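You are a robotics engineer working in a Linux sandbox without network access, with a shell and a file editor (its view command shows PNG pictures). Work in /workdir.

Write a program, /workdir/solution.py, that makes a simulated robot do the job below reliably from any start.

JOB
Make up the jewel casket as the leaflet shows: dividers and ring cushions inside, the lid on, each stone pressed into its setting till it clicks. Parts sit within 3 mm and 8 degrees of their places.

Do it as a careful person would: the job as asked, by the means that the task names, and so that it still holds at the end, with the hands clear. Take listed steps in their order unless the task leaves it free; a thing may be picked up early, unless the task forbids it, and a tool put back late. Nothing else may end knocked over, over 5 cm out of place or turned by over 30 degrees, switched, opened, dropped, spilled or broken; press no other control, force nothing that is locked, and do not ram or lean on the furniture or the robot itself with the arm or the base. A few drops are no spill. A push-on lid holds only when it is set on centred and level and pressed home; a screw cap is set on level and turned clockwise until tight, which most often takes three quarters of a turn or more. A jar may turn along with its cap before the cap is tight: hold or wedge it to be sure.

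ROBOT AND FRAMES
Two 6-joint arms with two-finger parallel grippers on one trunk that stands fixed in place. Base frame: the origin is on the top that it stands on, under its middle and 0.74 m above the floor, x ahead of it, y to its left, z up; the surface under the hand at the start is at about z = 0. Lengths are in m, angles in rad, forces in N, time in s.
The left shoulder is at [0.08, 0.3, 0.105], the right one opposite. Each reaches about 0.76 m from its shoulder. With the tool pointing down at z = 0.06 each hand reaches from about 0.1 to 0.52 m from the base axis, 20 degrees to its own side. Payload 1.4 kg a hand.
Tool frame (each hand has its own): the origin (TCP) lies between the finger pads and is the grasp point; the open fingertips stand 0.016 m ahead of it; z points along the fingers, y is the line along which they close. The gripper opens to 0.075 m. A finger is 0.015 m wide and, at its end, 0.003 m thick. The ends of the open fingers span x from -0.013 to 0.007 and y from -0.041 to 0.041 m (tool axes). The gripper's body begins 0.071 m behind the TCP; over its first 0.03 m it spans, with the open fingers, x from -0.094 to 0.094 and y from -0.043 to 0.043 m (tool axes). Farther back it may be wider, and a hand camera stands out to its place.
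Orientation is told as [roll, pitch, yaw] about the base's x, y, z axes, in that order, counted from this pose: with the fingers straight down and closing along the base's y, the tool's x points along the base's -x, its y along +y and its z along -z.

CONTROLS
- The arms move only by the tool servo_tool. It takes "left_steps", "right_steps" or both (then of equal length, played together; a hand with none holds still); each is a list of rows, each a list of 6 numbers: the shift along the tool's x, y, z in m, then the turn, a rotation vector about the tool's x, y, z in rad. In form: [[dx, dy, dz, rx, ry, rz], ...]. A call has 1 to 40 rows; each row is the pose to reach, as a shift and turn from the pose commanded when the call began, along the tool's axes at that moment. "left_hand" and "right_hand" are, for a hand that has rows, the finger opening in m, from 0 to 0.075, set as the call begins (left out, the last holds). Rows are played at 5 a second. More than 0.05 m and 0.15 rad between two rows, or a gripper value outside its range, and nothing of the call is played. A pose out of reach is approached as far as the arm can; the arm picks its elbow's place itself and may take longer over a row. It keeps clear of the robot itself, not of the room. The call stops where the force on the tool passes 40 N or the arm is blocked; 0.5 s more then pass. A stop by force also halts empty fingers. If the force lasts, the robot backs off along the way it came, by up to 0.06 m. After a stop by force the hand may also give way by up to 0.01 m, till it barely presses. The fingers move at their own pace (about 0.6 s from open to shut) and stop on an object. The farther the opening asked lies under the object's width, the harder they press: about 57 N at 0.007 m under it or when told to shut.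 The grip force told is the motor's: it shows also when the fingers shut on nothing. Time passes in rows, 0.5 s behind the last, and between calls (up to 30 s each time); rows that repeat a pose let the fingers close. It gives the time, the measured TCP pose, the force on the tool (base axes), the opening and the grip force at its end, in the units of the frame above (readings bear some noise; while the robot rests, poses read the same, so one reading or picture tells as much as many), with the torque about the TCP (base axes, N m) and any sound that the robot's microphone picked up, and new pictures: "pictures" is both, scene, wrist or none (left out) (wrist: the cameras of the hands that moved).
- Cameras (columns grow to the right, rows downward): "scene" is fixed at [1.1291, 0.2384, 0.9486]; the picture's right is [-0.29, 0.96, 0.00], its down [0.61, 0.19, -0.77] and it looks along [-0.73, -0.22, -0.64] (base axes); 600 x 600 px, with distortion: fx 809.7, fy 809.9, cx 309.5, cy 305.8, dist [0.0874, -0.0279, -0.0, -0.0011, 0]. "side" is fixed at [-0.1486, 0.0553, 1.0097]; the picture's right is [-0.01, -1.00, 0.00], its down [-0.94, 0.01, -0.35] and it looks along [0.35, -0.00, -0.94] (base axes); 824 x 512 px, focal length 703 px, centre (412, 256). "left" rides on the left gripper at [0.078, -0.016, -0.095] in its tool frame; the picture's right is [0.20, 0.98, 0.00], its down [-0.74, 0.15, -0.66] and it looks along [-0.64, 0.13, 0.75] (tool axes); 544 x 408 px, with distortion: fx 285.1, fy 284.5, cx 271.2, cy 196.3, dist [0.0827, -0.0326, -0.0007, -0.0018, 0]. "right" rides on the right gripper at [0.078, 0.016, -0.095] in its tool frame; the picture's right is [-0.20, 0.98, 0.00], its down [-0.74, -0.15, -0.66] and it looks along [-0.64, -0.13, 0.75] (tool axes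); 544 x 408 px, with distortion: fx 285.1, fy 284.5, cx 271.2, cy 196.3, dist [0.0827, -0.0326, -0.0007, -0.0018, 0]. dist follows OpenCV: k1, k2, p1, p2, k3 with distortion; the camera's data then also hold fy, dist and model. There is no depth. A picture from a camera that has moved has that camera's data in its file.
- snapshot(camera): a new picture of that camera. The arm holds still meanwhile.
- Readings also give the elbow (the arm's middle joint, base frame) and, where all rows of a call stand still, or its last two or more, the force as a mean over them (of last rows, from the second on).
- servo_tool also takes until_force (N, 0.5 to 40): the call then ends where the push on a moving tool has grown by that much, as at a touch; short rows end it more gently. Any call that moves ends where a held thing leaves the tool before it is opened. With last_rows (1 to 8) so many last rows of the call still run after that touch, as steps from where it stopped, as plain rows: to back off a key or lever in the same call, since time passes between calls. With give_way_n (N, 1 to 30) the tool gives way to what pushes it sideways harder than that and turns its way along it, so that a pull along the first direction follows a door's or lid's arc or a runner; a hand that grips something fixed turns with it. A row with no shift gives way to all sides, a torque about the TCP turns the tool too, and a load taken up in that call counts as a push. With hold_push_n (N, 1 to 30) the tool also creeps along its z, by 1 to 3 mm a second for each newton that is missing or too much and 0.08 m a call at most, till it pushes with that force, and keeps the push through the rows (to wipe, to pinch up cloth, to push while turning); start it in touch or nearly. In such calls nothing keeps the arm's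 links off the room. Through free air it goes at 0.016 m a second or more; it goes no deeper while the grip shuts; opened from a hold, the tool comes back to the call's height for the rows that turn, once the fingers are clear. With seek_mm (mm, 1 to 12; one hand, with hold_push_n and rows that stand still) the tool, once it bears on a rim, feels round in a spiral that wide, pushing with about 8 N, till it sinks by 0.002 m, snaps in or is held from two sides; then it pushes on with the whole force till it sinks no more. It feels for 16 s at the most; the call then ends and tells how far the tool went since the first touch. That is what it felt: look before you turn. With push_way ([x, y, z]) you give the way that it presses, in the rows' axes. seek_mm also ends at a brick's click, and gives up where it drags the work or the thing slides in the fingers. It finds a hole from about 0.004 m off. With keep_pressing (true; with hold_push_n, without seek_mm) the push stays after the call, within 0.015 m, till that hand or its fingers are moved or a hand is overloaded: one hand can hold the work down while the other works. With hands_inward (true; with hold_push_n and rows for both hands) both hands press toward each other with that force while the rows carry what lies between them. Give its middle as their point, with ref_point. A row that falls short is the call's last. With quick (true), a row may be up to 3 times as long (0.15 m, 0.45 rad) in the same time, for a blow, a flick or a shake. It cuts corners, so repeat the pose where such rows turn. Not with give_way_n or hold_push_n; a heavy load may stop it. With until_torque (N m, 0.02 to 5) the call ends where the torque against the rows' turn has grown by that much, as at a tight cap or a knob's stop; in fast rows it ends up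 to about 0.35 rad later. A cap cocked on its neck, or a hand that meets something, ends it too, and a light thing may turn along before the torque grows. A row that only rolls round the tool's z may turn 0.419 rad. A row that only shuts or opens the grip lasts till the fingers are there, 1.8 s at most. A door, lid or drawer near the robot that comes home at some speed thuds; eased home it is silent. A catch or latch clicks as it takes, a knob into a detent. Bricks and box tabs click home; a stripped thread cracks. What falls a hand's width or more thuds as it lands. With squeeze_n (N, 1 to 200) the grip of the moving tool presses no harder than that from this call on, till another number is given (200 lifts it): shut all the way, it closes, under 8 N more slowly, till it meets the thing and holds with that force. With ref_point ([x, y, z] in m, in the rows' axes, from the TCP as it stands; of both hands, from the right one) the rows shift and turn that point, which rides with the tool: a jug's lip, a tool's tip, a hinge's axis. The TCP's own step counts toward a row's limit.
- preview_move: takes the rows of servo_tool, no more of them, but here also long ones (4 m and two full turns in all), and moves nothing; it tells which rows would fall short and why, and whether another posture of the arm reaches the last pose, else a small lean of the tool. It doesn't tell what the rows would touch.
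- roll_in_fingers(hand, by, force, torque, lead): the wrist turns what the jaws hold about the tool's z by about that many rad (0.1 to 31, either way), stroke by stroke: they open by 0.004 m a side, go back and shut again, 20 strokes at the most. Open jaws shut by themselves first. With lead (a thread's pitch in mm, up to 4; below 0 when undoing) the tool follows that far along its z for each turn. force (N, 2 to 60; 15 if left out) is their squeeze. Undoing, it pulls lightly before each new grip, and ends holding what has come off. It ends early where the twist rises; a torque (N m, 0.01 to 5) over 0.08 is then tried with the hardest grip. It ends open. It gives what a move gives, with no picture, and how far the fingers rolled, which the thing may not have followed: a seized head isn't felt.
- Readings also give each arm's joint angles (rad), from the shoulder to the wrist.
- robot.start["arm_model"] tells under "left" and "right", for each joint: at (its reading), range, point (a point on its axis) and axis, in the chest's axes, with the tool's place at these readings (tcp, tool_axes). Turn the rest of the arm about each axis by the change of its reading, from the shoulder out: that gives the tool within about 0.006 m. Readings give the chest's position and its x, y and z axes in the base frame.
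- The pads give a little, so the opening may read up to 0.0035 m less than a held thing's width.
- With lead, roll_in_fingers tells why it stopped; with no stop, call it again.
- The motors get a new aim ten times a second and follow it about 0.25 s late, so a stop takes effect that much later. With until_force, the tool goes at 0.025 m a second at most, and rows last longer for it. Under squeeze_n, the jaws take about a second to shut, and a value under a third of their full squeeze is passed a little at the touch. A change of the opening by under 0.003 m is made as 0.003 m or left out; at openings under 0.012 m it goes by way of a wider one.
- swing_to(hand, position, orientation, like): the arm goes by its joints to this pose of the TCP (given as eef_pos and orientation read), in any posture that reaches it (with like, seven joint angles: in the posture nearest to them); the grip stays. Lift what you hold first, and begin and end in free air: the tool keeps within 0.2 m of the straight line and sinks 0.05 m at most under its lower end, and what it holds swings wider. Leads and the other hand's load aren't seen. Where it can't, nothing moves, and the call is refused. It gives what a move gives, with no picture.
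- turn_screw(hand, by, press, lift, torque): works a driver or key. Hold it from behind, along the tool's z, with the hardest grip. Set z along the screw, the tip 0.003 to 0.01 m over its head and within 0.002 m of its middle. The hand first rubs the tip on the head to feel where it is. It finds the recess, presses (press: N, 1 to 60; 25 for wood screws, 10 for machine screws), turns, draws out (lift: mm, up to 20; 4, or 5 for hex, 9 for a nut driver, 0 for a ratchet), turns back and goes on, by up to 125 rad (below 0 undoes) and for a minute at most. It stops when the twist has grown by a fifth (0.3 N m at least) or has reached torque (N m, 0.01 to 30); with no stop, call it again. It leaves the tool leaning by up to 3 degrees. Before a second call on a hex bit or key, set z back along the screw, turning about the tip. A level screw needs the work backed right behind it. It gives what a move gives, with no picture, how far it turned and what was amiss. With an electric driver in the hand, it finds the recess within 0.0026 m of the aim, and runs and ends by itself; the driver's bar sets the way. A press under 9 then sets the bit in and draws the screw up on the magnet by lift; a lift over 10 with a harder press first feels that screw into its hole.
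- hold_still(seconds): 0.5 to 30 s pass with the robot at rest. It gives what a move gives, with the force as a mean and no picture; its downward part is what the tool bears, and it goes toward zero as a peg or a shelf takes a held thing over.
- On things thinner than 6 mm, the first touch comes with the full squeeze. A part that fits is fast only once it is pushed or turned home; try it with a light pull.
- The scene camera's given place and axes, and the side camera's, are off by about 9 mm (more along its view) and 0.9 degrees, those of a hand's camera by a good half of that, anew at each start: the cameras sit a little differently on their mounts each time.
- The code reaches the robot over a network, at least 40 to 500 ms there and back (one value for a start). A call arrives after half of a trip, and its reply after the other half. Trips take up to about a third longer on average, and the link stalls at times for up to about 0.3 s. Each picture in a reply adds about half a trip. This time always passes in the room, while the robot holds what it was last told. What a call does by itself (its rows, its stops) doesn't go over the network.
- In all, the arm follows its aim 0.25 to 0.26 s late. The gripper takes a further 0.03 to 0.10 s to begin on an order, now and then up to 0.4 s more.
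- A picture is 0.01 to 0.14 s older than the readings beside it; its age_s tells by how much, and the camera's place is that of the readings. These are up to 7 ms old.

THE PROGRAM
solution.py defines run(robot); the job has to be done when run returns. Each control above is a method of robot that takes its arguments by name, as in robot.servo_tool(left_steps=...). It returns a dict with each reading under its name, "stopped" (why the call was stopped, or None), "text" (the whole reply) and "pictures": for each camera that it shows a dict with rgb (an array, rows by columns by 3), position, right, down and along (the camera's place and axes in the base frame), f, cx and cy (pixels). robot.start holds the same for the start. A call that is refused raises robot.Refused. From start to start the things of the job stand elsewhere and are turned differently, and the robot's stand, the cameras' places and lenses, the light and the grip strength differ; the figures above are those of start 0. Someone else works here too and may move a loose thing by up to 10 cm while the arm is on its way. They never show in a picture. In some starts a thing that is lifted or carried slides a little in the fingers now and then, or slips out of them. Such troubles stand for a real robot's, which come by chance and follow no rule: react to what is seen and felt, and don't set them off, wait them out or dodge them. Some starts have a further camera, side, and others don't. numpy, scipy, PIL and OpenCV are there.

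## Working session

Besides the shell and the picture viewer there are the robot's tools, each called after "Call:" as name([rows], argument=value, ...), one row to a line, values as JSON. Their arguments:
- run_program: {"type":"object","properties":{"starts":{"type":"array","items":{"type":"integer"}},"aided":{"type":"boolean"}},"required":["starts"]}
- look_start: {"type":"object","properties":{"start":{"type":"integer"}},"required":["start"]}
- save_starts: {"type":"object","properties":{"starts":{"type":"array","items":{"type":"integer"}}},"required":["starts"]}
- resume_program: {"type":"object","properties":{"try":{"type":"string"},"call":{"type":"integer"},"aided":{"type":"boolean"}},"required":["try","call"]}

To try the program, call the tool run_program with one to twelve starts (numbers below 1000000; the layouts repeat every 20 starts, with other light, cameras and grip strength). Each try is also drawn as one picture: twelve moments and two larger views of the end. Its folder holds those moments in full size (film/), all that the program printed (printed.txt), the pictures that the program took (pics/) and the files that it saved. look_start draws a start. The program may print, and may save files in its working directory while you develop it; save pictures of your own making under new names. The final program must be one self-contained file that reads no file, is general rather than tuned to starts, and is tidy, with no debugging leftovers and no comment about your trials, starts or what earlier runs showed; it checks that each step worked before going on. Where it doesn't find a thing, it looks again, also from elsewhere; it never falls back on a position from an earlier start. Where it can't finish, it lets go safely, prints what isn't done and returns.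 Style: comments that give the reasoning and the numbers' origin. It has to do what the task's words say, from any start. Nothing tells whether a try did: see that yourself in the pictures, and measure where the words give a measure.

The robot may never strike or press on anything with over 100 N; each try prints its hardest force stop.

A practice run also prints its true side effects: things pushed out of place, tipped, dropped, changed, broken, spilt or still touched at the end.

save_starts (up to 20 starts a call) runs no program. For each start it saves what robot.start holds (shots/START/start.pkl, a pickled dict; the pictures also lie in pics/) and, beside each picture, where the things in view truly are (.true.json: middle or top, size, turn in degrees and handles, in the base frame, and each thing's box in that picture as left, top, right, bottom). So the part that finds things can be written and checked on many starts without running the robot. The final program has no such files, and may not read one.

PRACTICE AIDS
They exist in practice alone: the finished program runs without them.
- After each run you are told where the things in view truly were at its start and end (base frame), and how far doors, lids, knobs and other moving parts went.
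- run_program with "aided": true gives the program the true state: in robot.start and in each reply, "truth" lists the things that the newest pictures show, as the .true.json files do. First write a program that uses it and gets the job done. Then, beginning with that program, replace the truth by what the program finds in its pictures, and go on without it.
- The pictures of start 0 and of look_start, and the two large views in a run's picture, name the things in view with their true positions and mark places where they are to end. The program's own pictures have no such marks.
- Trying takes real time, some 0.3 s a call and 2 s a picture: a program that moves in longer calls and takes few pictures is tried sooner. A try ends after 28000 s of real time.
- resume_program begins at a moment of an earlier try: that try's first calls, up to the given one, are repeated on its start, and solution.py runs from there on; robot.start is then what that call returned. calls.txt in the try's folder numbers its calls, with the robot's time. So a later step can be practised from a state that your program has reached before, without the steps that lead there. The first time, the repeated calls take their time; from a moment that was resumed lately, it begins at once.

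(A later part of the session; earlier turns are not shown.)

View /workdir/tmp/side0.png

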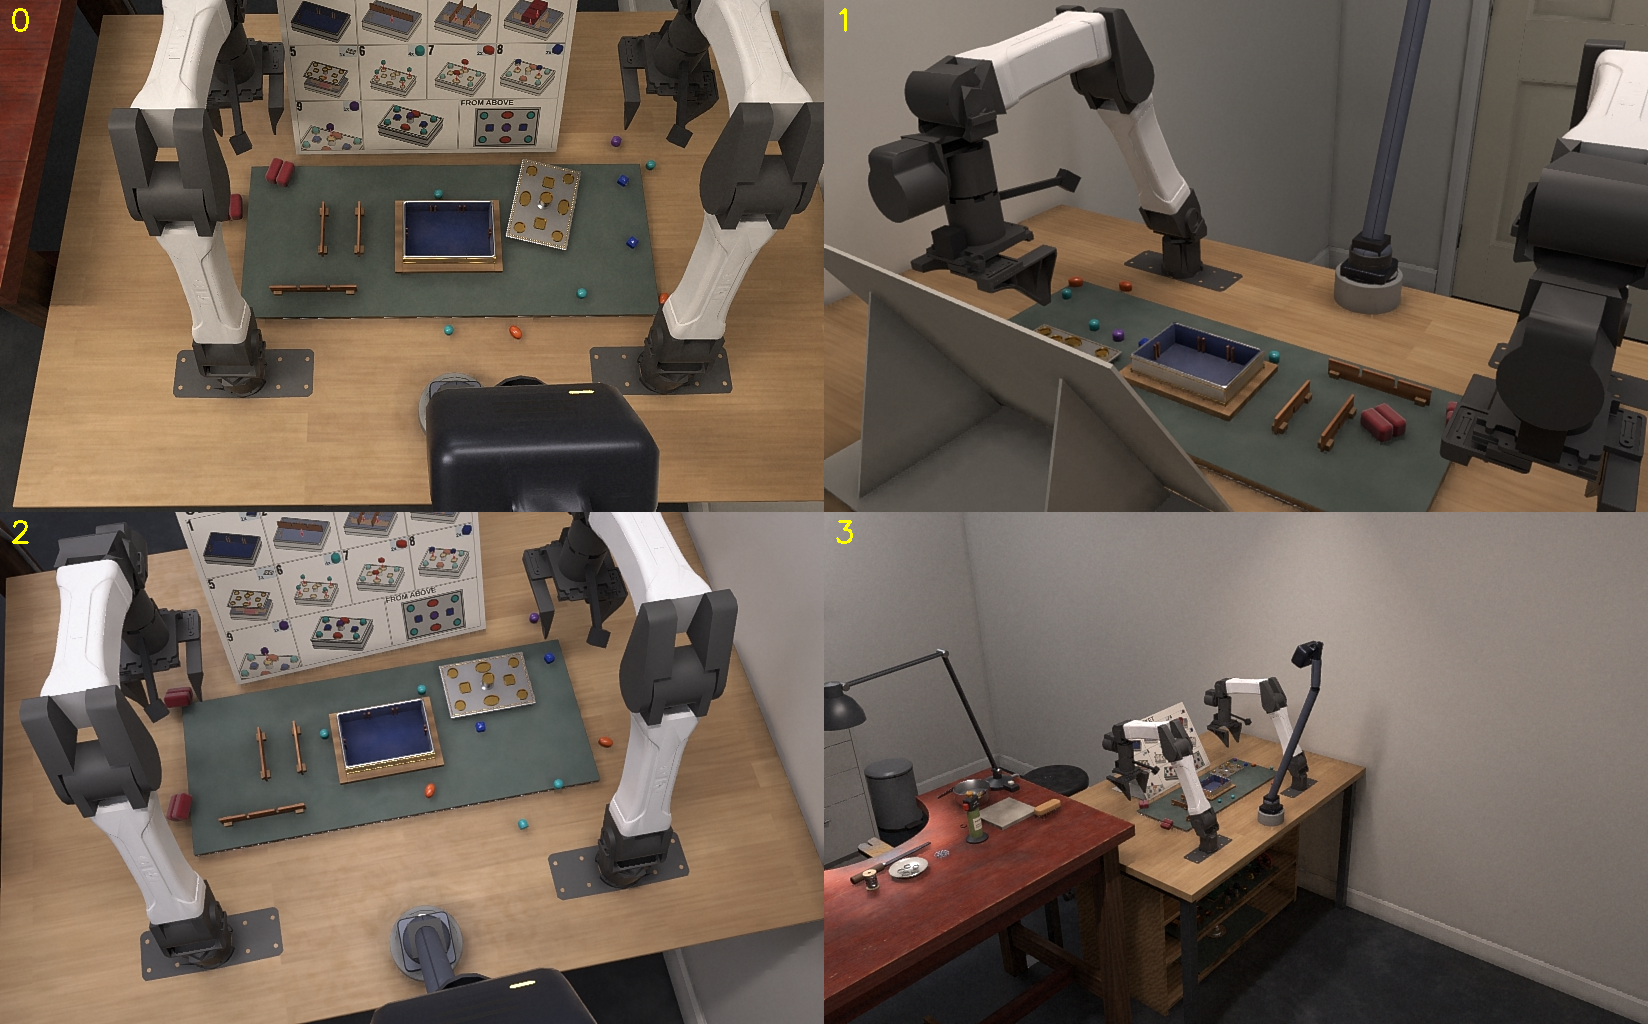

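View /workdir/tmp/scene0.png

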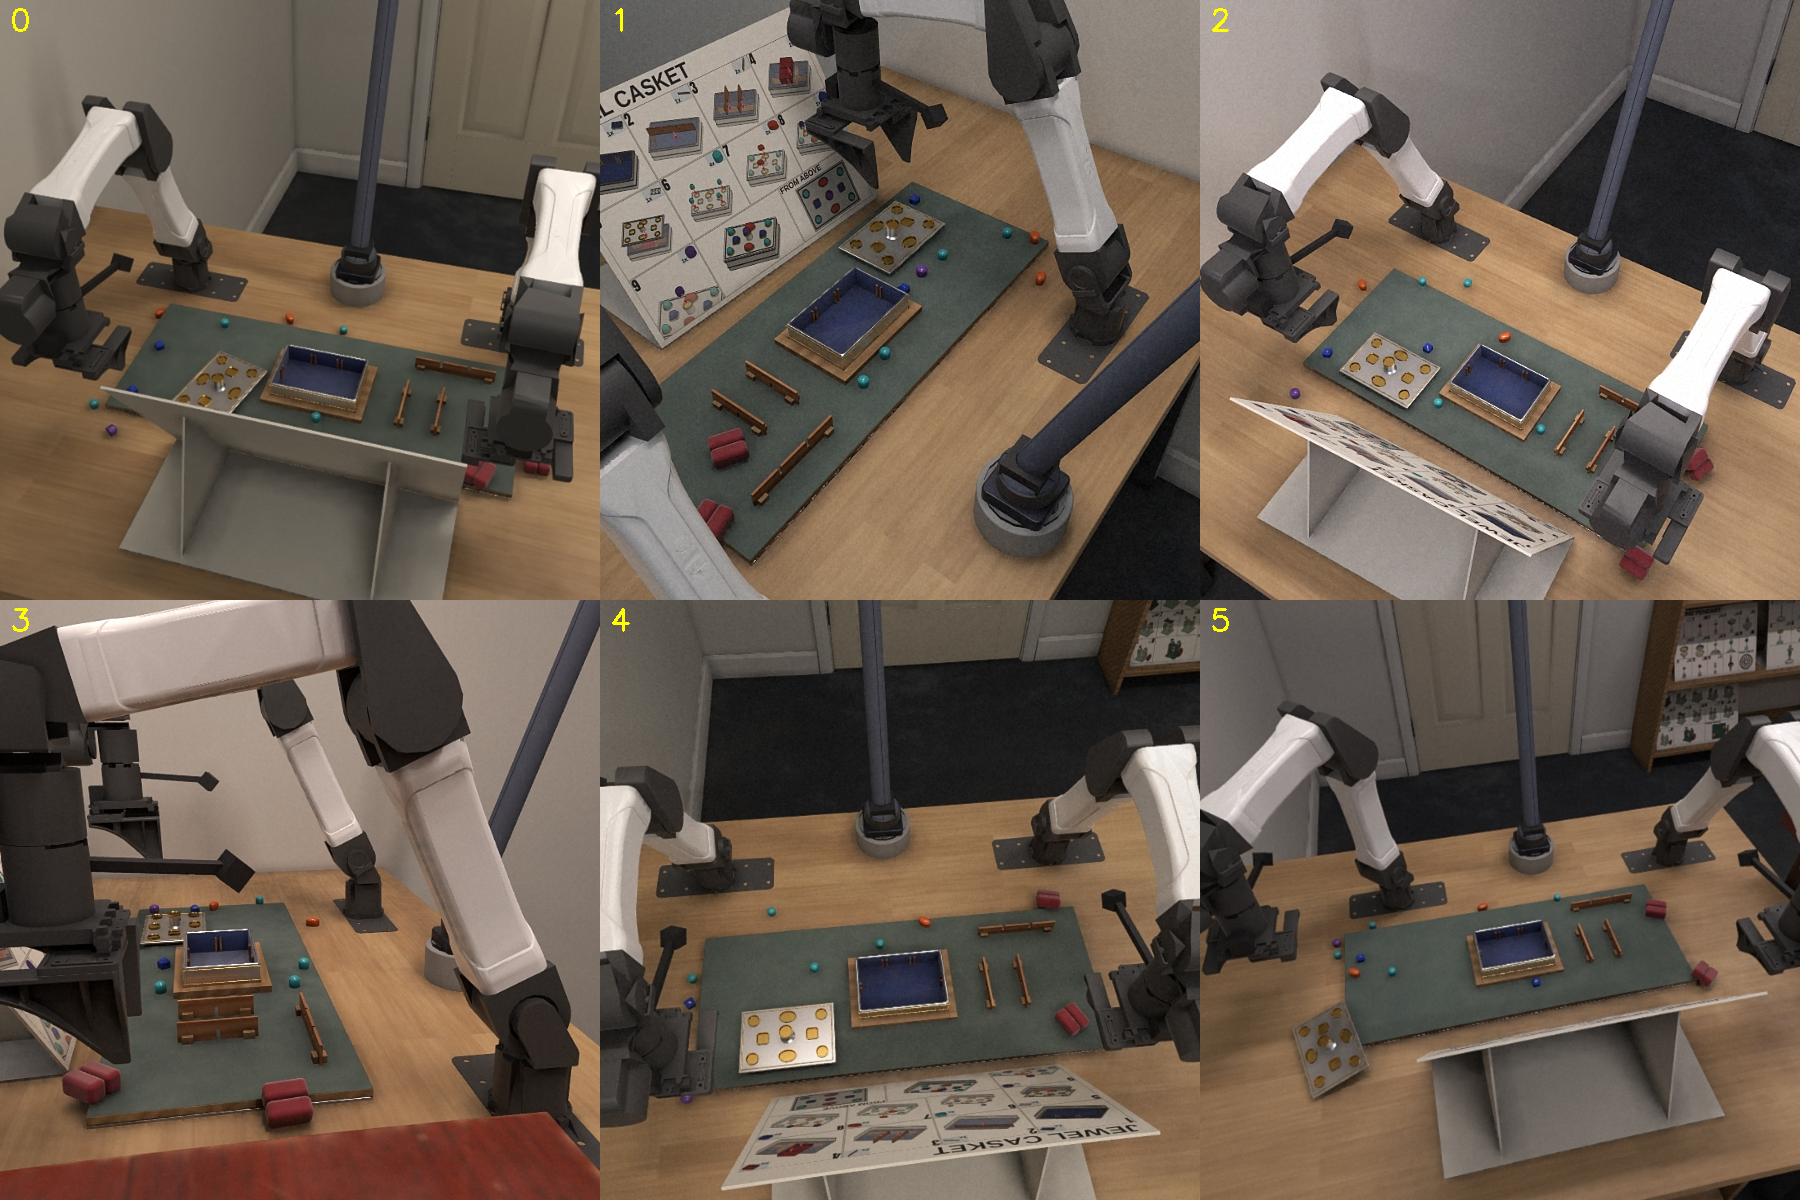

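```bash
cd /workdir; cat > tmp/a.py <<'E'
import pickle, json, numpy as np, cv2
def things(i):
    th={}
    for c in ['scene','side','left','right']:
        try: t=json.load(open(f'shots/{i}/pics/000_{c}.true.json'))
        except: continue
        for x in t['things']:
            th[(x['name'],tuple(x['centre']))]=x
    return [x for k,x in sorted(th.items())]
if __name__=='__main__':
  for i in range(20):
    T=things(i)
    f=lambda x:f"({x['centre'][0]*1000:.0f},{x['centre'][1]*1000:.0f},{x['centre'][2]*1000:.0f} y{x['yaw']:.0f}"+(f" T{x['tilt']}" if x['tilt'] else '')+")"
    print(i,end=' ')
    for n,s in [('leaflet','LF'),('body','B'),('lid','LID'),('long','LD'),('short','SD'),('cushion','C'),('turq','t'),('carn','c'),('lapis','l'),('ameth','a')]:
        print(s,*[f(x) for x in T if n in x['name']],end=' ')
    print()
E
python3 tmp/a.py
```

```text
0 LF (511,33,133 y-90) B LID (317,-148,27 y165) LD (180,202,23 y-90) SD (275,137,23 y0) (275,192,23 y0) C (319,340,10 y5) (373,263,22 y162) t (120,4,7 y-2) (171,-193,19 y-165) (334,15,19 y-134) (390,-327,7 y124) c (116,-94,7 y39) (164,-317,7 y158) l (252,-278,19 y-131) (357,-276,19 y-128) a (431,-275,8 y-115 T90) 
1 LF (572,-146,133 y-93) B LID (377,-273,27 y-90) LD (230,102,23 y-90) SD (325,37,23 y0) (325,92,23 y0) C (248,209,22 y103) (299,134,22 y-121) t (240,-32,19 y163) (246,-380,19 y-165) (247,-84,19 y-97) (295,-283,19 y122) c (163,-336,7 y-80) (209,-396,19 y-52) l (298,-193,19 y-177) (404,-365,19 y179) a (299,-237,19 y136) 
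2 LF B (315,2,29 y-90) LID (377,-173,27 y-90) LD (230,202,23 y-90) SD (325,137,23 y0) (325,192,23 y0) C (266,325,18 y162 T41) (450,314,18 y87 T36) t (146,-176,7 y-80 T90) (193,-241,19 y-16) (342,94,19 y124) (388,-69,19 y-176) c (220,-49,19 y149) (250,-335,7 y60) l (308,-147,19 y89) (405,-283,19 y-161) a (490,-281,7 y177) 
3 LF B (315,-48,29 y-90) LID (377,-223,27 y-90) LD (230,152,23 y-90) SD (325,87,23 y0) (325,142,23 y0) C (271,278,16 y-174 T26) (439,223,22 y-42) t (206,-39,19 y0) (227,20,19 y-95) (234,-357,19 y-155) (389,8,19 y5) c (157,-253,7 y166) (314,-336,19 y61) l (346,-322,19 y99) (388,-74,19 y119) a (413,-334,19 y-156) 
4 LF B (315,2,29 y-90) LID (377,-173,27 y-90) LD (230,202,23 y-90) SD (325,137,23 y0) (325,192,23 y0) C (176,270,18 y-106 T30) (395,253,22 y27) t (146,-203,7 y-80) (234,-25,19 y53) (259,-324,7 y69) (266,-132,19 y-113) c (200,53,19 y51) (396,-327,7 y-69 T90) l (301,-324,7 y124) (348,-337,7 y5 T180) a (445,-315,7 y-147) 
5 LF (523,-64,133 y-90) B LID (384,-433,23 y16 T12) LD (180,102,23 y-90) SD (275,37,23 y0) (275,92,23 y0) C (222,201,22 y-115) (384,226,18 y-50 T20) t (126,-355,7 y74) (144,20,19 y-163) (187,-422,7 y-169) (258,-323,19 y68) c (126,-133,7 y105) (245,-390,19 y-122) l (213,-378,19 y-83) (338,-73,19 y-174) a (156,-424,7 y-47) 
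6 LF (555,42,133 y-91) B LID (377,-173,27 y-90) LD (230,202,23 y-90) SD (325,137,23 y0) (325,192,23 y0) C (287,299,22 y76) (377,300,22 y-102) t (149,218,7 y20) (163,-253,7 y-24) (390,46,19 y7) (393,-323,7 y61) c (178,-91,7 y-61 T90) (343,-331,7 y52) l (280,-123,19 y-90) (412,-272,19 y-129) a (326,-294,19 y-108) 
7 LF B LID (331,-373,27 y-135) LD (230,2,23 y-90) SD (325,-63,23 y0) (325,-8,23 y0) C (176,91,18 y71 T35) (415,139,14 y151 T15) t (197,-424,19 y-22) (218,-202,19 y-174) (365,-544,7 y-2 T90) (373,-480,19 y-130) c (165,-197,7 y-100) (437,-533,7 y90) l (265,-526,7 y50) a (336,-480,19 y-113) 
8 LF B (315,2,29 y-90) LID (377,-173,27 y-90) LD (230,202,23 y-90) SD (325,137,23 y0) (325,192,23 y0) C (283,297,22 y31) (353,300,22 y93) t (160,-93,7 y94) (213,-190,19 y117) (260,-317,7 y-73) (301,-231,19 y-77) c (153,18,7 y72) (314,-280,19 y-54) l (421,-270,19 y-89) a (407,-303,19 y167) 
9 LF (527,-48,133 y-87) B LID (309,-203,27 y96) LD (180,152,23 y-90) SD (275,87,23 y0) (275,142,23 y0) C (246,242,22 y136) (354,189,22 y-47) t (124,-56,7 y-70) (183,-225,19 y2) (217,-377,7 y-56) (230,-269,19 y-74) c (170,-44,19 y-10) (172,-384,7 y-48) l (274,-325,19 y142) (277,59,19 y140) a (380,-410,7 y72) 
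10 LF B (315,-98,29 y-90) LID (377,-273,27 y-90) LD (230,102,23 y-90) SD (325,37,23 y0) (325,92,23 y0) C (372,206,22 y174) (452,149,18 y-12 T25) t (147,-268,7 y180) (228,1,19 y140) (287,-427,7 y-132) (329,-447,7 y180 T90) c (168,-185,7 y48) (410,-434,7 y-143) l (284,-194,19 y-135) (389,11,19 y85) a (468,-388,8 y161 T136) 
11 LF B LID (380,-360,27 y85) LD (230,2,23 y-90) SD (325,-63,23 y0) (325,-8,23 y0) C (200,111,22 y-91) (402,104,22 y-32) t (181,-209,7 y-13) (231,-505,19 y-17) (236,-373,19 y-41) (398,-524,7 y120) c (177,-133,7 y-90 T90) (301,-433,19 y-14) l (262,-432,19 y162) (301,-320,19 y-89) a (420,-470,19 y53) 
12 LF B (315,2,29 y-90) LID (377,-173,27 y-90) LD (230,202,23 y-90) SD (325,137,23 y0) (325,192,23 y0) C (302,284,22 y-46) (411,336,16 y56 T21) t (144,-224,7 y-4) (158,-141,7 y-16) (309,-96,19 y104) (379,-285,19 y-91) c (160,-3,7 y-66) (390,-318,12 y93 T44) l (217,-336,7 y-176) (308,-189,19 y41) a (285,-334,7 y90) 
13 LF B (315,52,29 y-90) LID (386,-123,27 y-114) LD (230,252,23 y-90) SD (325,187,23 y0) (325,242,23 y0) C (274,321,22 y21) (434,353,22 y13) t (163,73,7 y8) (234,-8,19 y-166) (296,-254,19 y-147) (393,-247,19 y21) c (229,104,19 y-178) (269,-71,19 y-13) l (269,-169,19 y-163) (429,-279,7 y-178) a (201,-275,7 y130) 
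14 LF (569,-76,133 y-95) B LID (377,-273,27 y-90) LD (230,102,23 y-90) SD (325,37,23 y0) (325,92,23 y0) C (356,169,22 y-124) (368,240,10 y-149) t (156,-219,7 y146) (170,-93,7 y-33) (223,-384,19 y-35) (255,-437,7 y21) c (156,-342,7 y106) (202,-427,7 y-12) l (349,-398,19 y82) (388,-406,19 y-104) a (283,-291,19 y-156) 
15 LF B (315,2,29 y-90) LID (377,-173,27 y-90) LD (230,202,23 y-90) SD (325,137,23 y0) (325,192,23 y0) C (264,330,16 y12 T26) (410,321,18 y-171 T31) t (164,-230,7 y-30) (175,-102,7 y17) (208,-284,19 y27) (405,-306,19 y-134) c (150,-85,7 y120 T90) (358,-340,7 y-28 T90) l (208,-333,7 y51) (314,-298,19 y-5) a (261,-175,19 y-87) 
16 LF (521,-123,133 y-91) B LID (327,-273,27 y-90) LD (180,102,23 y-90) SD (275,37,23 y0) (275,92,23 y0) C (294,195,22 y-122) (401,175,18 y-5 T28) t (143,-189,19 y159) (169,-130,19 y14) (223,-192,19 y118) (259,-273,19 y18) c (185,-191,19 y92) (366,-430,7 y38) l (164,-405,19 y-117) (190,-435,7 y-83) a (325,-395,19 y77) 
17 LF B (315,2,29 y-90) LID (377,-173,27 y-90) LD (230,202,23 y-90) SD (325,137,23 y0) (325,192,23 y0) C (224,321,19 y46 T24) (387,252,22 y-2) t (197,-202,19 y16) (220,-21,19 y-65) (384,-287,19 y-109) (425,-299,19 y-147) c (158,-156,7 y-152) (260,-241,19 y41) l (342,-328,7 y132) (433,-262,19 y-99) a (330,-294,19 y-5) 
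18 LF B (315,2,29 y-90) LID (377,-173,27 y-90) LD (230,202,23 y-90) SD (325,137,23 y0) (325,192,23 y0) C (300,277,22 y-54) (387,336,16 y132 T15) t (197,-185,19 y178) (221,31,19 y86) (284,-213,19 y170) (411,-325,7 y155) c (179,10,7 y-94 T90) (269,-264,19 y11) l (260,-102,19 y77) (359,-265,19 y149) a (338,-331,7 y26) 
19 LF B (265,52,29 y-90) LID (327,-123,27 y-90) LD (180,252,23 y-90) SD (275,187,23 y0) (275,242,23 y0) C (277,389,10 y102) (384,335,22 y110) t (127,-76,7 y89 T90) (154,-24,19 y75) (252,-275,7 y29 T132) (270,-227,19 y26) c (105,177,7 y-177) (225,158,19 y-4) l (259,-105,19 y-177) (343,-282,7 y175) a (309,-273,7 y-13) 
```

View /workdir/tmp/scene6.png

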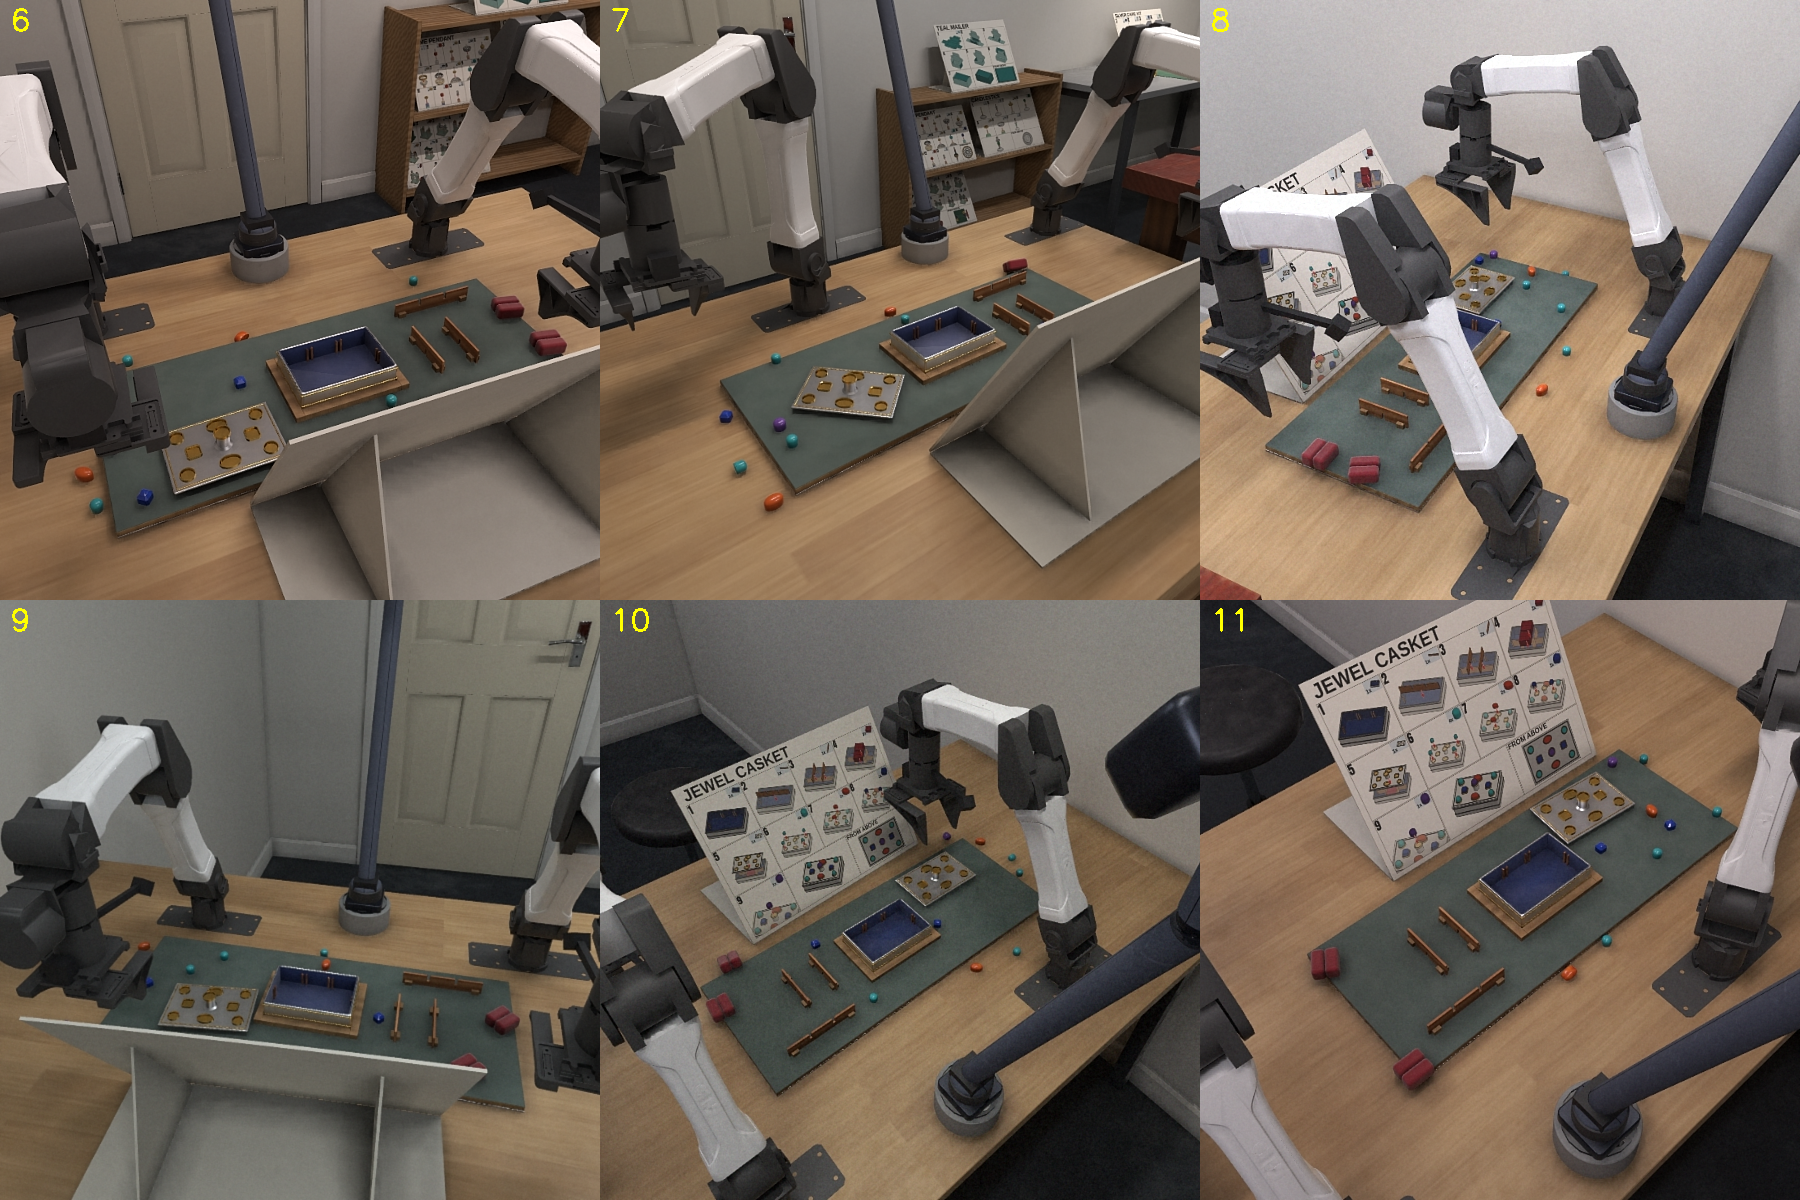

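```bash
cd /workdir; mkdir -p dev; cat > dev/explib.py <<'E'
import numpy as np, pickle, cv2
from scipy.spatial.transform import Rotation as Rot
R0=np.diag([-1.,1,-1])
def pose(p,rpy):
    T=np.eye(4); T[:3,:3]=Rot.from_euler('xyz',rpy).as_matrix()@R0; T[:3,3]=p; return T
class X:
    def __init__(s,robot):
        s.r=robot; s.last=robot.start; s.log=[('start',{},robot.start)]
    def read(s,h): return pose(s.last[h+'_eef_pos'],s.last[h+'_orientation'])
    def call(s,name,tag='',**kw):
        o=getattr(s.r,name)(**kw)
        if 'left_eef_pos' in o or 'right_eef_pos' in o: s.last={**s.last,**o}
        s.log.append((name+':'+tag,kw,o)); return o
    def rows(s,A,B,step=0.04,rs=0.12,hold=0):
        d=A[:3,:3].T@(B[:3,3]-A[:3,3]); r=Rot.from_matrix(A[:3,:3].T@B[:3,:3]).as_rotvec()
        n=int(max(1,np.ceil(np.linalg.norm(d)/step),np.ceil(np.linalg.norm(r)/rs)))
        v=np.r_[d,r]
        return [(v*(i+1)/n).tolist() for i in range(n)]+[v.tolist()]*hold
    def go(s,h,T,tag='',step=0.04,hold=0,**kw):
        kw[h+'_steps']=s.rows(s.read(h),T,step=step,hold=hold)
        o=s.call('servo_tool',tag,**kw)
        if o['stopped']: print('STOP',tag,o['stopped'])
        return o
    def save(s,n='log.pkl'): pickle.dump(s.log,open(n,'wb'))
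E
cat > dev/e1.py <<'E'
def run(robot):
    x=X(robot)
    print({k:v for k,v in robot.start.items() if k=='truth'})
    o=x.go('left',pose([0.33,0.28,0.15],[0,0,0]),pictures='wrist'); print(o['text']); print(o.keys())
    o=x.call('snapshot',camera='left'); print(o['text']); print(o.keys())
    # start 2: body .315,.002
    for p,r in [([0.38,0.17,0.09],[0,0,0]),([0.36,0.16,0.065],[0,0,0]),([0.28,0.2,0.075],[0,0,0]),([0.36,0.01,0.09],[0,0,0]),([0.34,0.0,0.07],[0,0,0]),([0.315,-0.03,0.08],[0,0,-1.4]),([0.30,0.03,0.15],[0,0,-.5]),([0.36,0.03,0.18],[0,-1.7,0]),([0.36,-0.08,0.14],[0,-1.7,0]),([0.33,0.05,0.18],[0,0,0]),([0.3,0.3,0.15],[0,0,0]),([0.27,0.325,0.07],[0,0,0]),([0.3,0.3,0.15],[0,0,0])]:
        o=x.go('left',pose(p,r),pictures='wrist'); print(p,r,o['left_eef_pos'],o['left_orientation'],o['left_ft_force'],o['left_joint angles'],o['time_s'])
    for p,r in [([0.38,-0.173,0.10],[0,0,0]),([0.38,-0.173,0.065],[0,0,0]),([0.31,-0.147,0.05],[0,0,0]),([0.23,-0.049,0.09],[0,0,0]),([0.22,-0.049,0.04],[0,0,0]),([0.2,-0.176,0.09],[0,0,0]),([0.18,-0.176,0.04],[0,0,0]),([0.195,-0.241,0.04],[0,0,0]),([0.3,-0.3,0.12],[0,0,0])]:
        o=x.go('right',pose(p,r),pictures='wrist'); print(p,r,o['right_eef_pos'],o['right_orientation'],o['right_ft_force'],o['right_joint angles'],o['time_s'])
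    x.save()
E
cat dev/explib.py dev/e1.py > solution.py
```

```text
(no output)
```

Call:
run_program(starts=[2], aided=true)

```text
start 2: the program ran to its end; ended at 43 s after 24 calls; force stops 0; side effects: none; picture: runs/002_start2/film.png
truly, at the start (base frame, m): long divider middle [0.23, 0.202, 0.023], turned -90.0 degrees; short divider middle [0.325, 0.137, 0.023], turned 0.0 degrees; short divider middle [0.325, 0.192, 0.023], turned 0.0 degrees; ring cushion middle [0.45, 0.314, 0.018], turned 87.0 degrees; ring cushion middle [0.266, 0.325, 0.018], turned 162.0 degrees; casket lid middle [0.377, -0.173, 0.027], turned -90.0 degrees; round turquoise stone middle [0.193, -0.241, 0.019], turned -16.0 degrees; round turquoise stone middle [0.146, -0.176, 0.007], turned -80.0 degrees; round turquoise stone middle [0.342, 0.094, 0.019], turned 124.0 degrees; round turquoise stone middle [0.388, -0.069, 0.019], turned -176.0 degrees; oval carnelian stone middle [0.22, -0.049, 0.019], turned 149.0 degrees; oval carnelian stone middle [0.25, -0.335, 0.007], turned 60.0 degrees; square lapis stone middle [0.308, -0.147, 0.019], turned 89.0 degrees; square lapis stone middle [0.405, -0.283, 0.019], turned -161.0 degrees; round amethyst stone middle [0.49, -0.281, 0.007], turned 177.0 degrees; casket body middle [0.315, 0.002, 0.029], turned -90.0 degrees
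truly, at the end (base frame, m): long divider middle [0.23, 0.202, 0.023], turned -90.0 degrees; short divider middle [0.325, 0.137, 0.023], turned 0.0 degrees; short divider middle [0.325, 0.192, 0.023], turned 0.0 degrees; ring cushion middle [0.45, 0.314, 0.018], turned 87.0 degrees; ring cushion middle [0.266, 0.325, 0.018], turned 162.0 degrees; casket lid middle [0.377, -0.173, 0.027], turned -90.0 degrees; round turquoise stone middle [0.205, -0.258, 0.019], turned 43.0 degrees; round turquoise stone middle [0.146, -0.176, 0.007], turned -80.0 degrees; round turquoise stone middle [0.342, 0.094, 0.019], turned 124.0 degrees; round turquoise stone middle [0.388, -0.069, 0.019], turned -176.0 degrees; oval carnelian stone middle [0.22, -0.049, 0.019], turned 149.0 degrees; oval carnelian stone middle [0.25, -0.335, 0.007], turned 60.0 degrees; square lapis stone middle [0.308, -0.147, 0.019], turned 89.0 degrees; square lapis stone middle [0.405, -0.283, 0.019], turned -161.0 degrees; round amethyst stone middle [0.49, -0.281, 0.007], turned 177.0 degrees; casket body middle [0.32, 0.002, 0.034], turned -90.0 degrees
4] [0.3162, -0.0293, 0.083] [0.003, -0.005, -1.396] [-3.2, 4.9, -1.3] [0.955, 0.775, 0.0, 0.918, 1.442, 1.571, -0.44] 12.7
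[0.3, 0.03, 0.15] [0, 0, -0.5] [0.3032, 0.0239, 0.1413] [-0.009, -0.025, -0.567] [1.2, -0.4, -0.2] [0.819, 0.548, 0.0, 1.052, 1.513, 1.569, 0.25] 15.2
[0.36, 0.03, 0.18] [0, -1.7, 0] [0.3577, 0.0334, 0.1844] [3.091, -1.449, -3.089] [-0.4, 0.2, 0.9] [1.126, 0.106, 0.0, 2.499, -1.314, 2.684, -0.257] 19.1
[0.36, -0.08, 0.14] [0, -1.7, 0] [0.3685, -0.0517, 0.1595] [2.236, -1.368, -2.154] [-2.2, 15.6, 15.1] [1.211, 0.527, 0.0, 2.084, -1.456, 2.831, -0.557] 20.8
[0.33, 0.05, 0.18] [0, 0, 0] [0.329, 0.0268, 0.1418] [-0.159, -0.017, -0.086] [-2.2, 2.0, -1.6] [0.677, 0.489, 0.0, 1.152, 1.396, 1.449, 0.597] 24.7
[0.3, 0.3, 0.15] [0, 0, 0] [0.3027, 0.301, 0.1494] [0.003, -0.002, 0.002] [0.3, 0.1, 0.9] [-0.002, 0.056, 0.0, 1.67, 1.414, 1.574, 0.0] 27.0
[0.27, 0.325, 0.07] [0, 0, 0] [0.2697, 0.3236, 0.0711] [0.003, 0.002, -0.005] [2.3, -0.4, 1.4] [-0.089, -0.04, 0.0, 2.08, 1.103, 1.574, -0.096] 28.5
[0.3, 0.3, 0.15] [0, 0, 0] [0.2969, 0.302, 0.1492] [0.002, 0.0, 0.003] [-1.4, 0.4, -1.9] [-0.007, 0.037, 0.0, 1.693, 1.412, 1.573, -0.003] 30.1
[0.38, -0.173, 0.1] [0, 0, 0] [0.3791, -0.1734, 0.1018] [0.002, 0.0, 0.002] [0.8, -0.4, 0.2] [0.335, 0.438, 0.0, 1.381, 1.321, 1.569, 0.333] 31.8
[0.38, -0.173, 0.065] [0, 0, 0] [0.3809, -0.1715, 0.064] [0.003, 0.002, 0.002] [1.4, -0.1, 0.1] [0.337, 0.463, 0.0, 1.497, 1.183, 1.567, 0.335] 32.9
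[0.31, -0.147, 0.05] [0, 0, 0] [0.3121, -0.1473, 0.0474] [0.004, 0.005, 0.002] [4.3, 0.4, 0.1] [0.473, 0.278, 0.0, 1.822, 1.045, 1.564, 0.473] 34.2
[0.23, -0.049, 0.09] [0, 0, 0] [0.2288, -0.0488, 0.0907] [-0.002, -0.005, -0.004] [-1.5, -2.2, -1.4] [0.871, 0.223, 0.0, 1.712, 1.204, 1.576, 0.873] 35.9
[0.22, -0.049, 0.04] [0, 0, 0] [0.2221, -0.0491, 0.0406] [0.001, -0.005, -0.009] [0.0, 0.6, 1.6] [0.885, 0.244, 0.0, 1.888, 1.004, 1.574, 0.894] 37.2
[0.2, -0.176, 0.09] [0, 0, 0] [0.1997, -0.1766, 0.0904] [-0.009, 0.0, 0.003] [1.5, 1.0, 0.4] [0.599, -0.18, 0.0, 2.128, 1.201, 1.58, 0.595] 38.9
[0.18, -0.176, 0.04] [0, 0, 0] [0.1815, -0.1771, 0.0396] [-0.005, 0.002, 0.002] [0.4, 0.3, 0.8] [0.642, -0.194, 0.0, 2.346, 0.993, 1.574, 0.641] 40.2
[0.195, -0.241, 0.04] [0, 0, 0] [0.1946, -0.2413, 0.0383] [0.002, -0.002, 0.0] [1.4, 0.5, 0.6] [0.318, -0.276, 0.0, 2.41, 1.004, 1.571, 0.318] 41.5
[0.3, -0.3, 0.12] [0, 0, 0] [0.2979, -0.301, 0.1207] [-0.007, 0.005, 0.0] [-2.7, -0.1, -2.0] [0.002, 0.04, 0.0, 1.803, 1.304, 1.578, 0.0] 43.1
```

```bash
cd /workdir; ls runs/002_start2 runs/002_start2/pics | head -70; cut -c1-900 runs/002_start2/printed.txt | sed -n 2,45p; head -8 runs/002_start2/calls.txt | cut -c1-300
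```

```text
runs/002_start2:
calls.txt
film
film.png
log.pkl
pics
printed.txt
solution.py

runs/002_start2/pics:
000_left.json
000_left.png
000_right.json
000_right.png
000_scene.json
000_scene.png
000_side.json
000_side.png
001_left.json
001_left.png
002_left.json
002_left.png
003_left.json
003_left.png
004_left.json
004_left.png
005_left.json
005_left.png
007_left.json
007_left.png
008_left.json
008_left.png
009_left.json
009_left.png
011_left.json
011_left.png
012_left.json
012_left.png
014_left.json
014_left.png
015_left.json
015_left.png
017_left.json
017_left.png
018_left.json
018_left.png
019_left.json
019_left.png
021_right.json
021_right.png
022_right.json
022_right.png
023_right.json
023_right.png
024_right.json
024_right.png
026_right.json
026_right.png
027_right.json
027_right.png
028_right.json
028_right.png
029_right.json
029_right.png
031_right.json
031_right.png
time_s: 1.3
left_eef_pos: [0.3314, 0.2811, 0.1485]
left_orientation: [-0.002, 0.007, -0.002]
left_ft_force: [2.6, 0.1, 0.8]
left_moment: [-0.01, 0.01, -0.03]
left_finger_gap: 0.075
left_gripper_force: 0.1
left_joint angles: [0.059, 0.178, 0.0, 1.539, 1.431, 1.567, 0.058]
left_elbow: [0.1272, 0.2959, 0.3651]
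right_eef_pos: [0.3975, -0.2968, 0.1208]
right_orientation: [0.003, 0.031, 0.002]
right_ft_force: [0.9, -0.2, -0.2]
right_moment: [0.01, -0.01, 0.0]
right_finger_gap: 0.075
right_gripper_force: 0.0
right_joint angles: [0.007, 0.461, 0.0, 1.279, 1.433, 1.567, 0.005]
right_elbow: [0.1972, -0.299, 0.342]
left joints allow a turn about the tool's z of: [2.269, -2.094]
chest position: [-0.0001, 0.0002, 0.105]
chest axes: [[1.0, 0.0, 0.0], [0.0, 1.0, 0.0], [0.0, 0.0, 1.0]]
dict_keys(['stopped', 'text', 'time_s', 'left_eef_pos', 'left_orientation', 'left_ft_force', 'left_moment', 'left_finger_gap', 'left_gripper_force', 'left_joint angles', 'left_elbow', 'right_eef_pos', 'right_orientation', 'right_ft_force', 'right_moment', 'right_finger_gap', 'right_gripper_force', 'right_joint angles', 'right_elbow', "left joints allow a turn about the tool's z of", 'chest position', 'chest axes', 'truth', 'pictures'])
taken
dict_keys(['stopped', 'text', 'taken', 'truth', 'pictures'])
[0.38, 0.17, 0.09] [0, 0, 0] [0.3793, 0.1678, 0.0944] [-0.005, -0.004, -0.002] [-2.4, 1.1, -0.3] [0.347, 0.443, 0.0, 1.401, 1.292, 1.567, 0.346] 3.4
[0.36, 0.16, 0.065] [0, 0, 0] [0.3614, 0.1601, 0.0615] [0.005, 0.002, 0.007] [2.6, -2.1, 0.5] [0.386, 0.41, 0.0, 1.583, 1.154, 1.574, 0.393] 4.5
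[0.28, 0.2, 0.075] [0, 0, 0] [0.2788, 0.2005, 0.0751] [0.005, 0.007, 0.001] [2.5, -0.9, 0.5] [0.363, 0.061, 0.0, 1.963, 1.124, 1.573, 0.365] 6.0
[0.36, 0.01, 0.09] [0, 0, 0] [0.3595, 0.0099, 0.0931] [-0.009, -0.018, 0.002] [-4.2, 4.1, -1.5] [0.703, 0.724, 0.0, 0.963, 1.436, 1.574, 0.703] 8.1
[0.34, 0.0, 0.07] [0, 0, 0] [0.3387, 0.001, 0.0654] [0.014, 0.012, -0.003] [2.5, -1.9, 0.3] [0.747, 0.71, 0.0, 1.101, 1.349, 1.573, 0.744] 9.2
[0.315, -0.03, 0.08] [0, 0, -1.4] [0.3162, -0.0293, 0.083] [0.003, -0.005, -1.396] [-3.2, 4.9, -1.3] [0.955, 0.775, 0.0, 0.918, 1.442, 1.571, -0.44] 12.7
[0.3, 0.03, 0.15] [0, 0, -0.5] [0.3032, 0.0239, 0.1413] [-0.009, -0.025, -0.567] [1.2, -0.4, -0.2] [0.819, 0.548, 0.0, 1.052, 1.513, 1.569, 0.25] 15.2
[0.36, 0.03, 0.18] [0, -1.7, 0] [0.3577, 0.0334, 0.1844] [3.091, -1.449, -3.089] [-0.4, 0.2, 0.9] [1.126, 0.106, 0.0, 2.499, -1.314, 2.684, -0.257] 19.1
[0.36, -0.08, 0.14] [0, -1.7, 0] [0.3685, -0.0517, 0.1595] [2.236, -1.368, -2.154] [-2.2, 15.6, 15.1] [1.211, 0.527, 0.0, 2.084, -1.456, 2.831, -0.557] 20.8
[0.33, 0.05, 0.18] [0, 0, 0] [0.329, 0.0268, 0.1418] [-0.159, -0.017, -0.086] [-2.2, 2.0, -1.6] [0.677, 0.489, 0.0, 1.152, 1.396, 1.449, 0.597] 24.7
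[0.3, 0.3, 0.15] [0, 0, 0] [0.3027, 0.301, 0.1494] [0.003, -0.002, 0.002] [0.3, 0.1, 0.9] [-0.002, 0.056, 0.0, 1.67, 1.414, 1.574, 0.0] 27.0
[0.27, 0.325, 0.07] [0, 0, 0] [0.2697, 0.3236, 0.0711] [0.003, 0.002, -0.005] [2.3, -0.4, 1.4] [-0.089, -0.04, 0.0, 2.08, 1.103, 1.574, -0.096] 28.5
[0.3, 0.3, 0.15] [0, 0, 0] [0.2969, 0.302, 0.1492] [0.002, 0.0, 0.003] [-1.4, 0.4, -1.9] [-0.007, 0.037, 0.0, 1.693, 1.412, 1.573, -0.003] 30.1
[0.38, -0.173, 0.1] [0, 0, 0] [0.3791, -0.1734, 0.1018] [0.002, 0.0, 0.002] [0.8, -0.4, 0.2] [0.335, 0.438, 0.0, 1.381, 1.321, 1.569, 0.333] 31.8
[0.38, -0.173, 0.065] [0, 0, 0] [0.3809, -0.1715, 0.064] [0.003, 0.002, 0.002] [1.4, -0.1, 0.1] [0.337, 0.463, 0.0, 1.497, 1.183, 1.567, 0.335] 32.9
[0.31, -0.147, 0.05] [0, 0, 0] [0.3121, -0.1473, 0.0474] [0.004, 0.005, 0.002] [4.3, 0.4, 0.1] [0.473, 0.278, 0.0, 1.822, 1.045, 1.564, 0.473] 34.2
[0.23, -0.049, 0.09] [0, 0, 0] [0.2288, -0.0488, 0.0907] [-0.002, -0.005, -0.004] [-1.5, -2.2, -1.4] [0.871, 0.223, 0.0, 1.712, 1.204, 1.576, 0.873] 35.9
[0.22, -0.049, 0.04] [0, 0, 0] [0.2221, -0.0491, 0.0406] [0.001, -0.005, -0.009] [0.0, 0.6, 1.6] [0.885, 0.244, 0.0, 1.888, 1.004, 1.574, 0.894] 37.2
[0.2, -0.176, 0.09] [0, 0, 0] [0.1997, -0.1766, 0.0904] [-0.009, 0.0, 0.003] [1.5, 1.0, 0.4] [0.599, -0.18, 0.0, 2.128, 1.201, 1.58, 0.595] 38.9
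[0.18, -0.176, 0.04] [0, 0, 0] [0.1815, -0.1771, 0.0396] [-0.005, 0.002, 0.002] [0.4, 0.3, 0.8] [0.642, -0.194, 0.0, 2.346, 0.993, 1.574, 0.641] 40.2
[0.195, -0.241, 0.04] [0, 0, 0] [0.1946, -0.2413, 0.0383] [0.002, -0.002, 0.0] [1.4, 0.5, 0.6] [0.318, -0.276, 0.0, 2.41, 1.004, 1.571, 0.318] 41.5
1 1.3 s servo_tool
2 1.7 s snapshot
3 3.4 s servo_tool
4 4.5 s servo_tool
5 6.0 s servo_tool
6 8.1 s servo_tool
7 9.2 s servo_tool
8 12.7 s servo_tool
```

View /workdir/runs/002_start2/film.png

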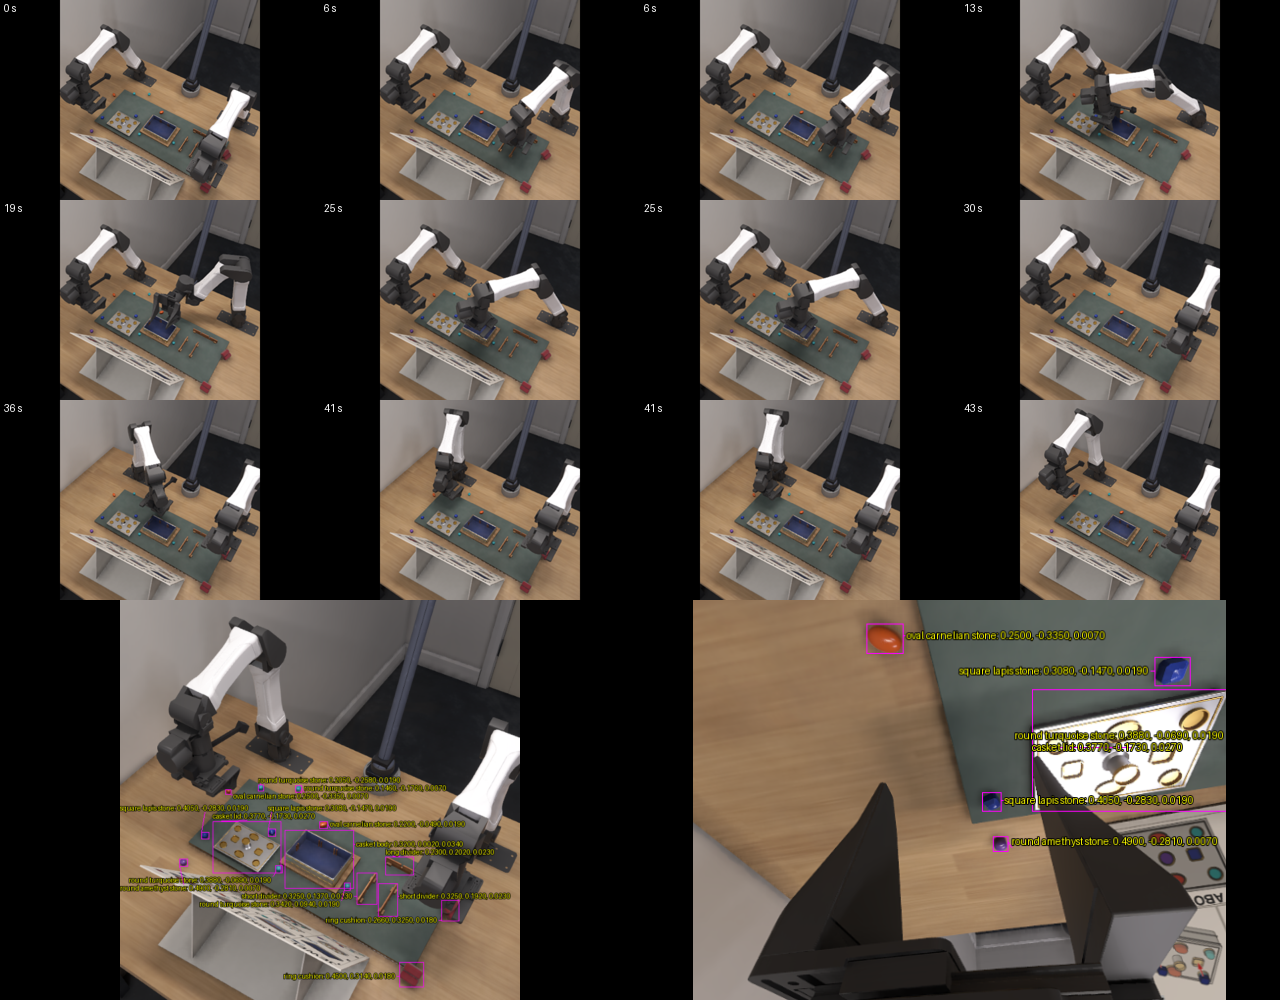

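```bash
cd /workdir; cat > dev/mont.py <<'E'
import sys, cv2, numpy as np
def mont(ims,out,cols=3,scale=1.0):
    h=max(i.shape[0] for i in ims); w=max(i.shape[1] for i in ims)
    g=[np.pad(i,((0,h-i.shape[0]),(0,w-i.shape[1]),(0,0))) for i in ims]
    while len(g)%cols: g.append(g[0]*0)
    M=np.vstack([np.hstack(g[k:k+cols]) for k in range(0,len(g),cols)])
    if scale!=1: M=cv2.resize(M,None,fx=scale,fy=scale,interpolation=cv2.INTER_CUBIC if scale>1 else cv2.INTER_AREA)
    cv2.imwrite(out,M)
if __name__=='__main__':
    ims=[]
    for f in sys.argv[3:]:
        i=cv2.imread(f); cv2.putText(i,f.split('/')[-1][:-4],(5,15),0,.5,(0,255,255),1); ims.append(i)
    mont(ims,sys.argv[1],int(sys.argv[2]))
E
cd runs/002_start2/pics; python3 /workdir/dev/mont.py /workdir/tmp/m.png 3 003_left.png 004_left.png 005_left.png 007_left.png 008_left.png 009_left.png 012_left.png 014_left.png 018_left.png; ls | grep right.png;  python3 /workdir/dev/mont.py /workdir/tmp/m2.png 3 0[23]*_right.png
```

```text
000_right.png
021_right.png
022_right.png
023_right.png
024_right.png
026_right.png
027_right.png
028_right.png
029_right.png
031_right.png
```

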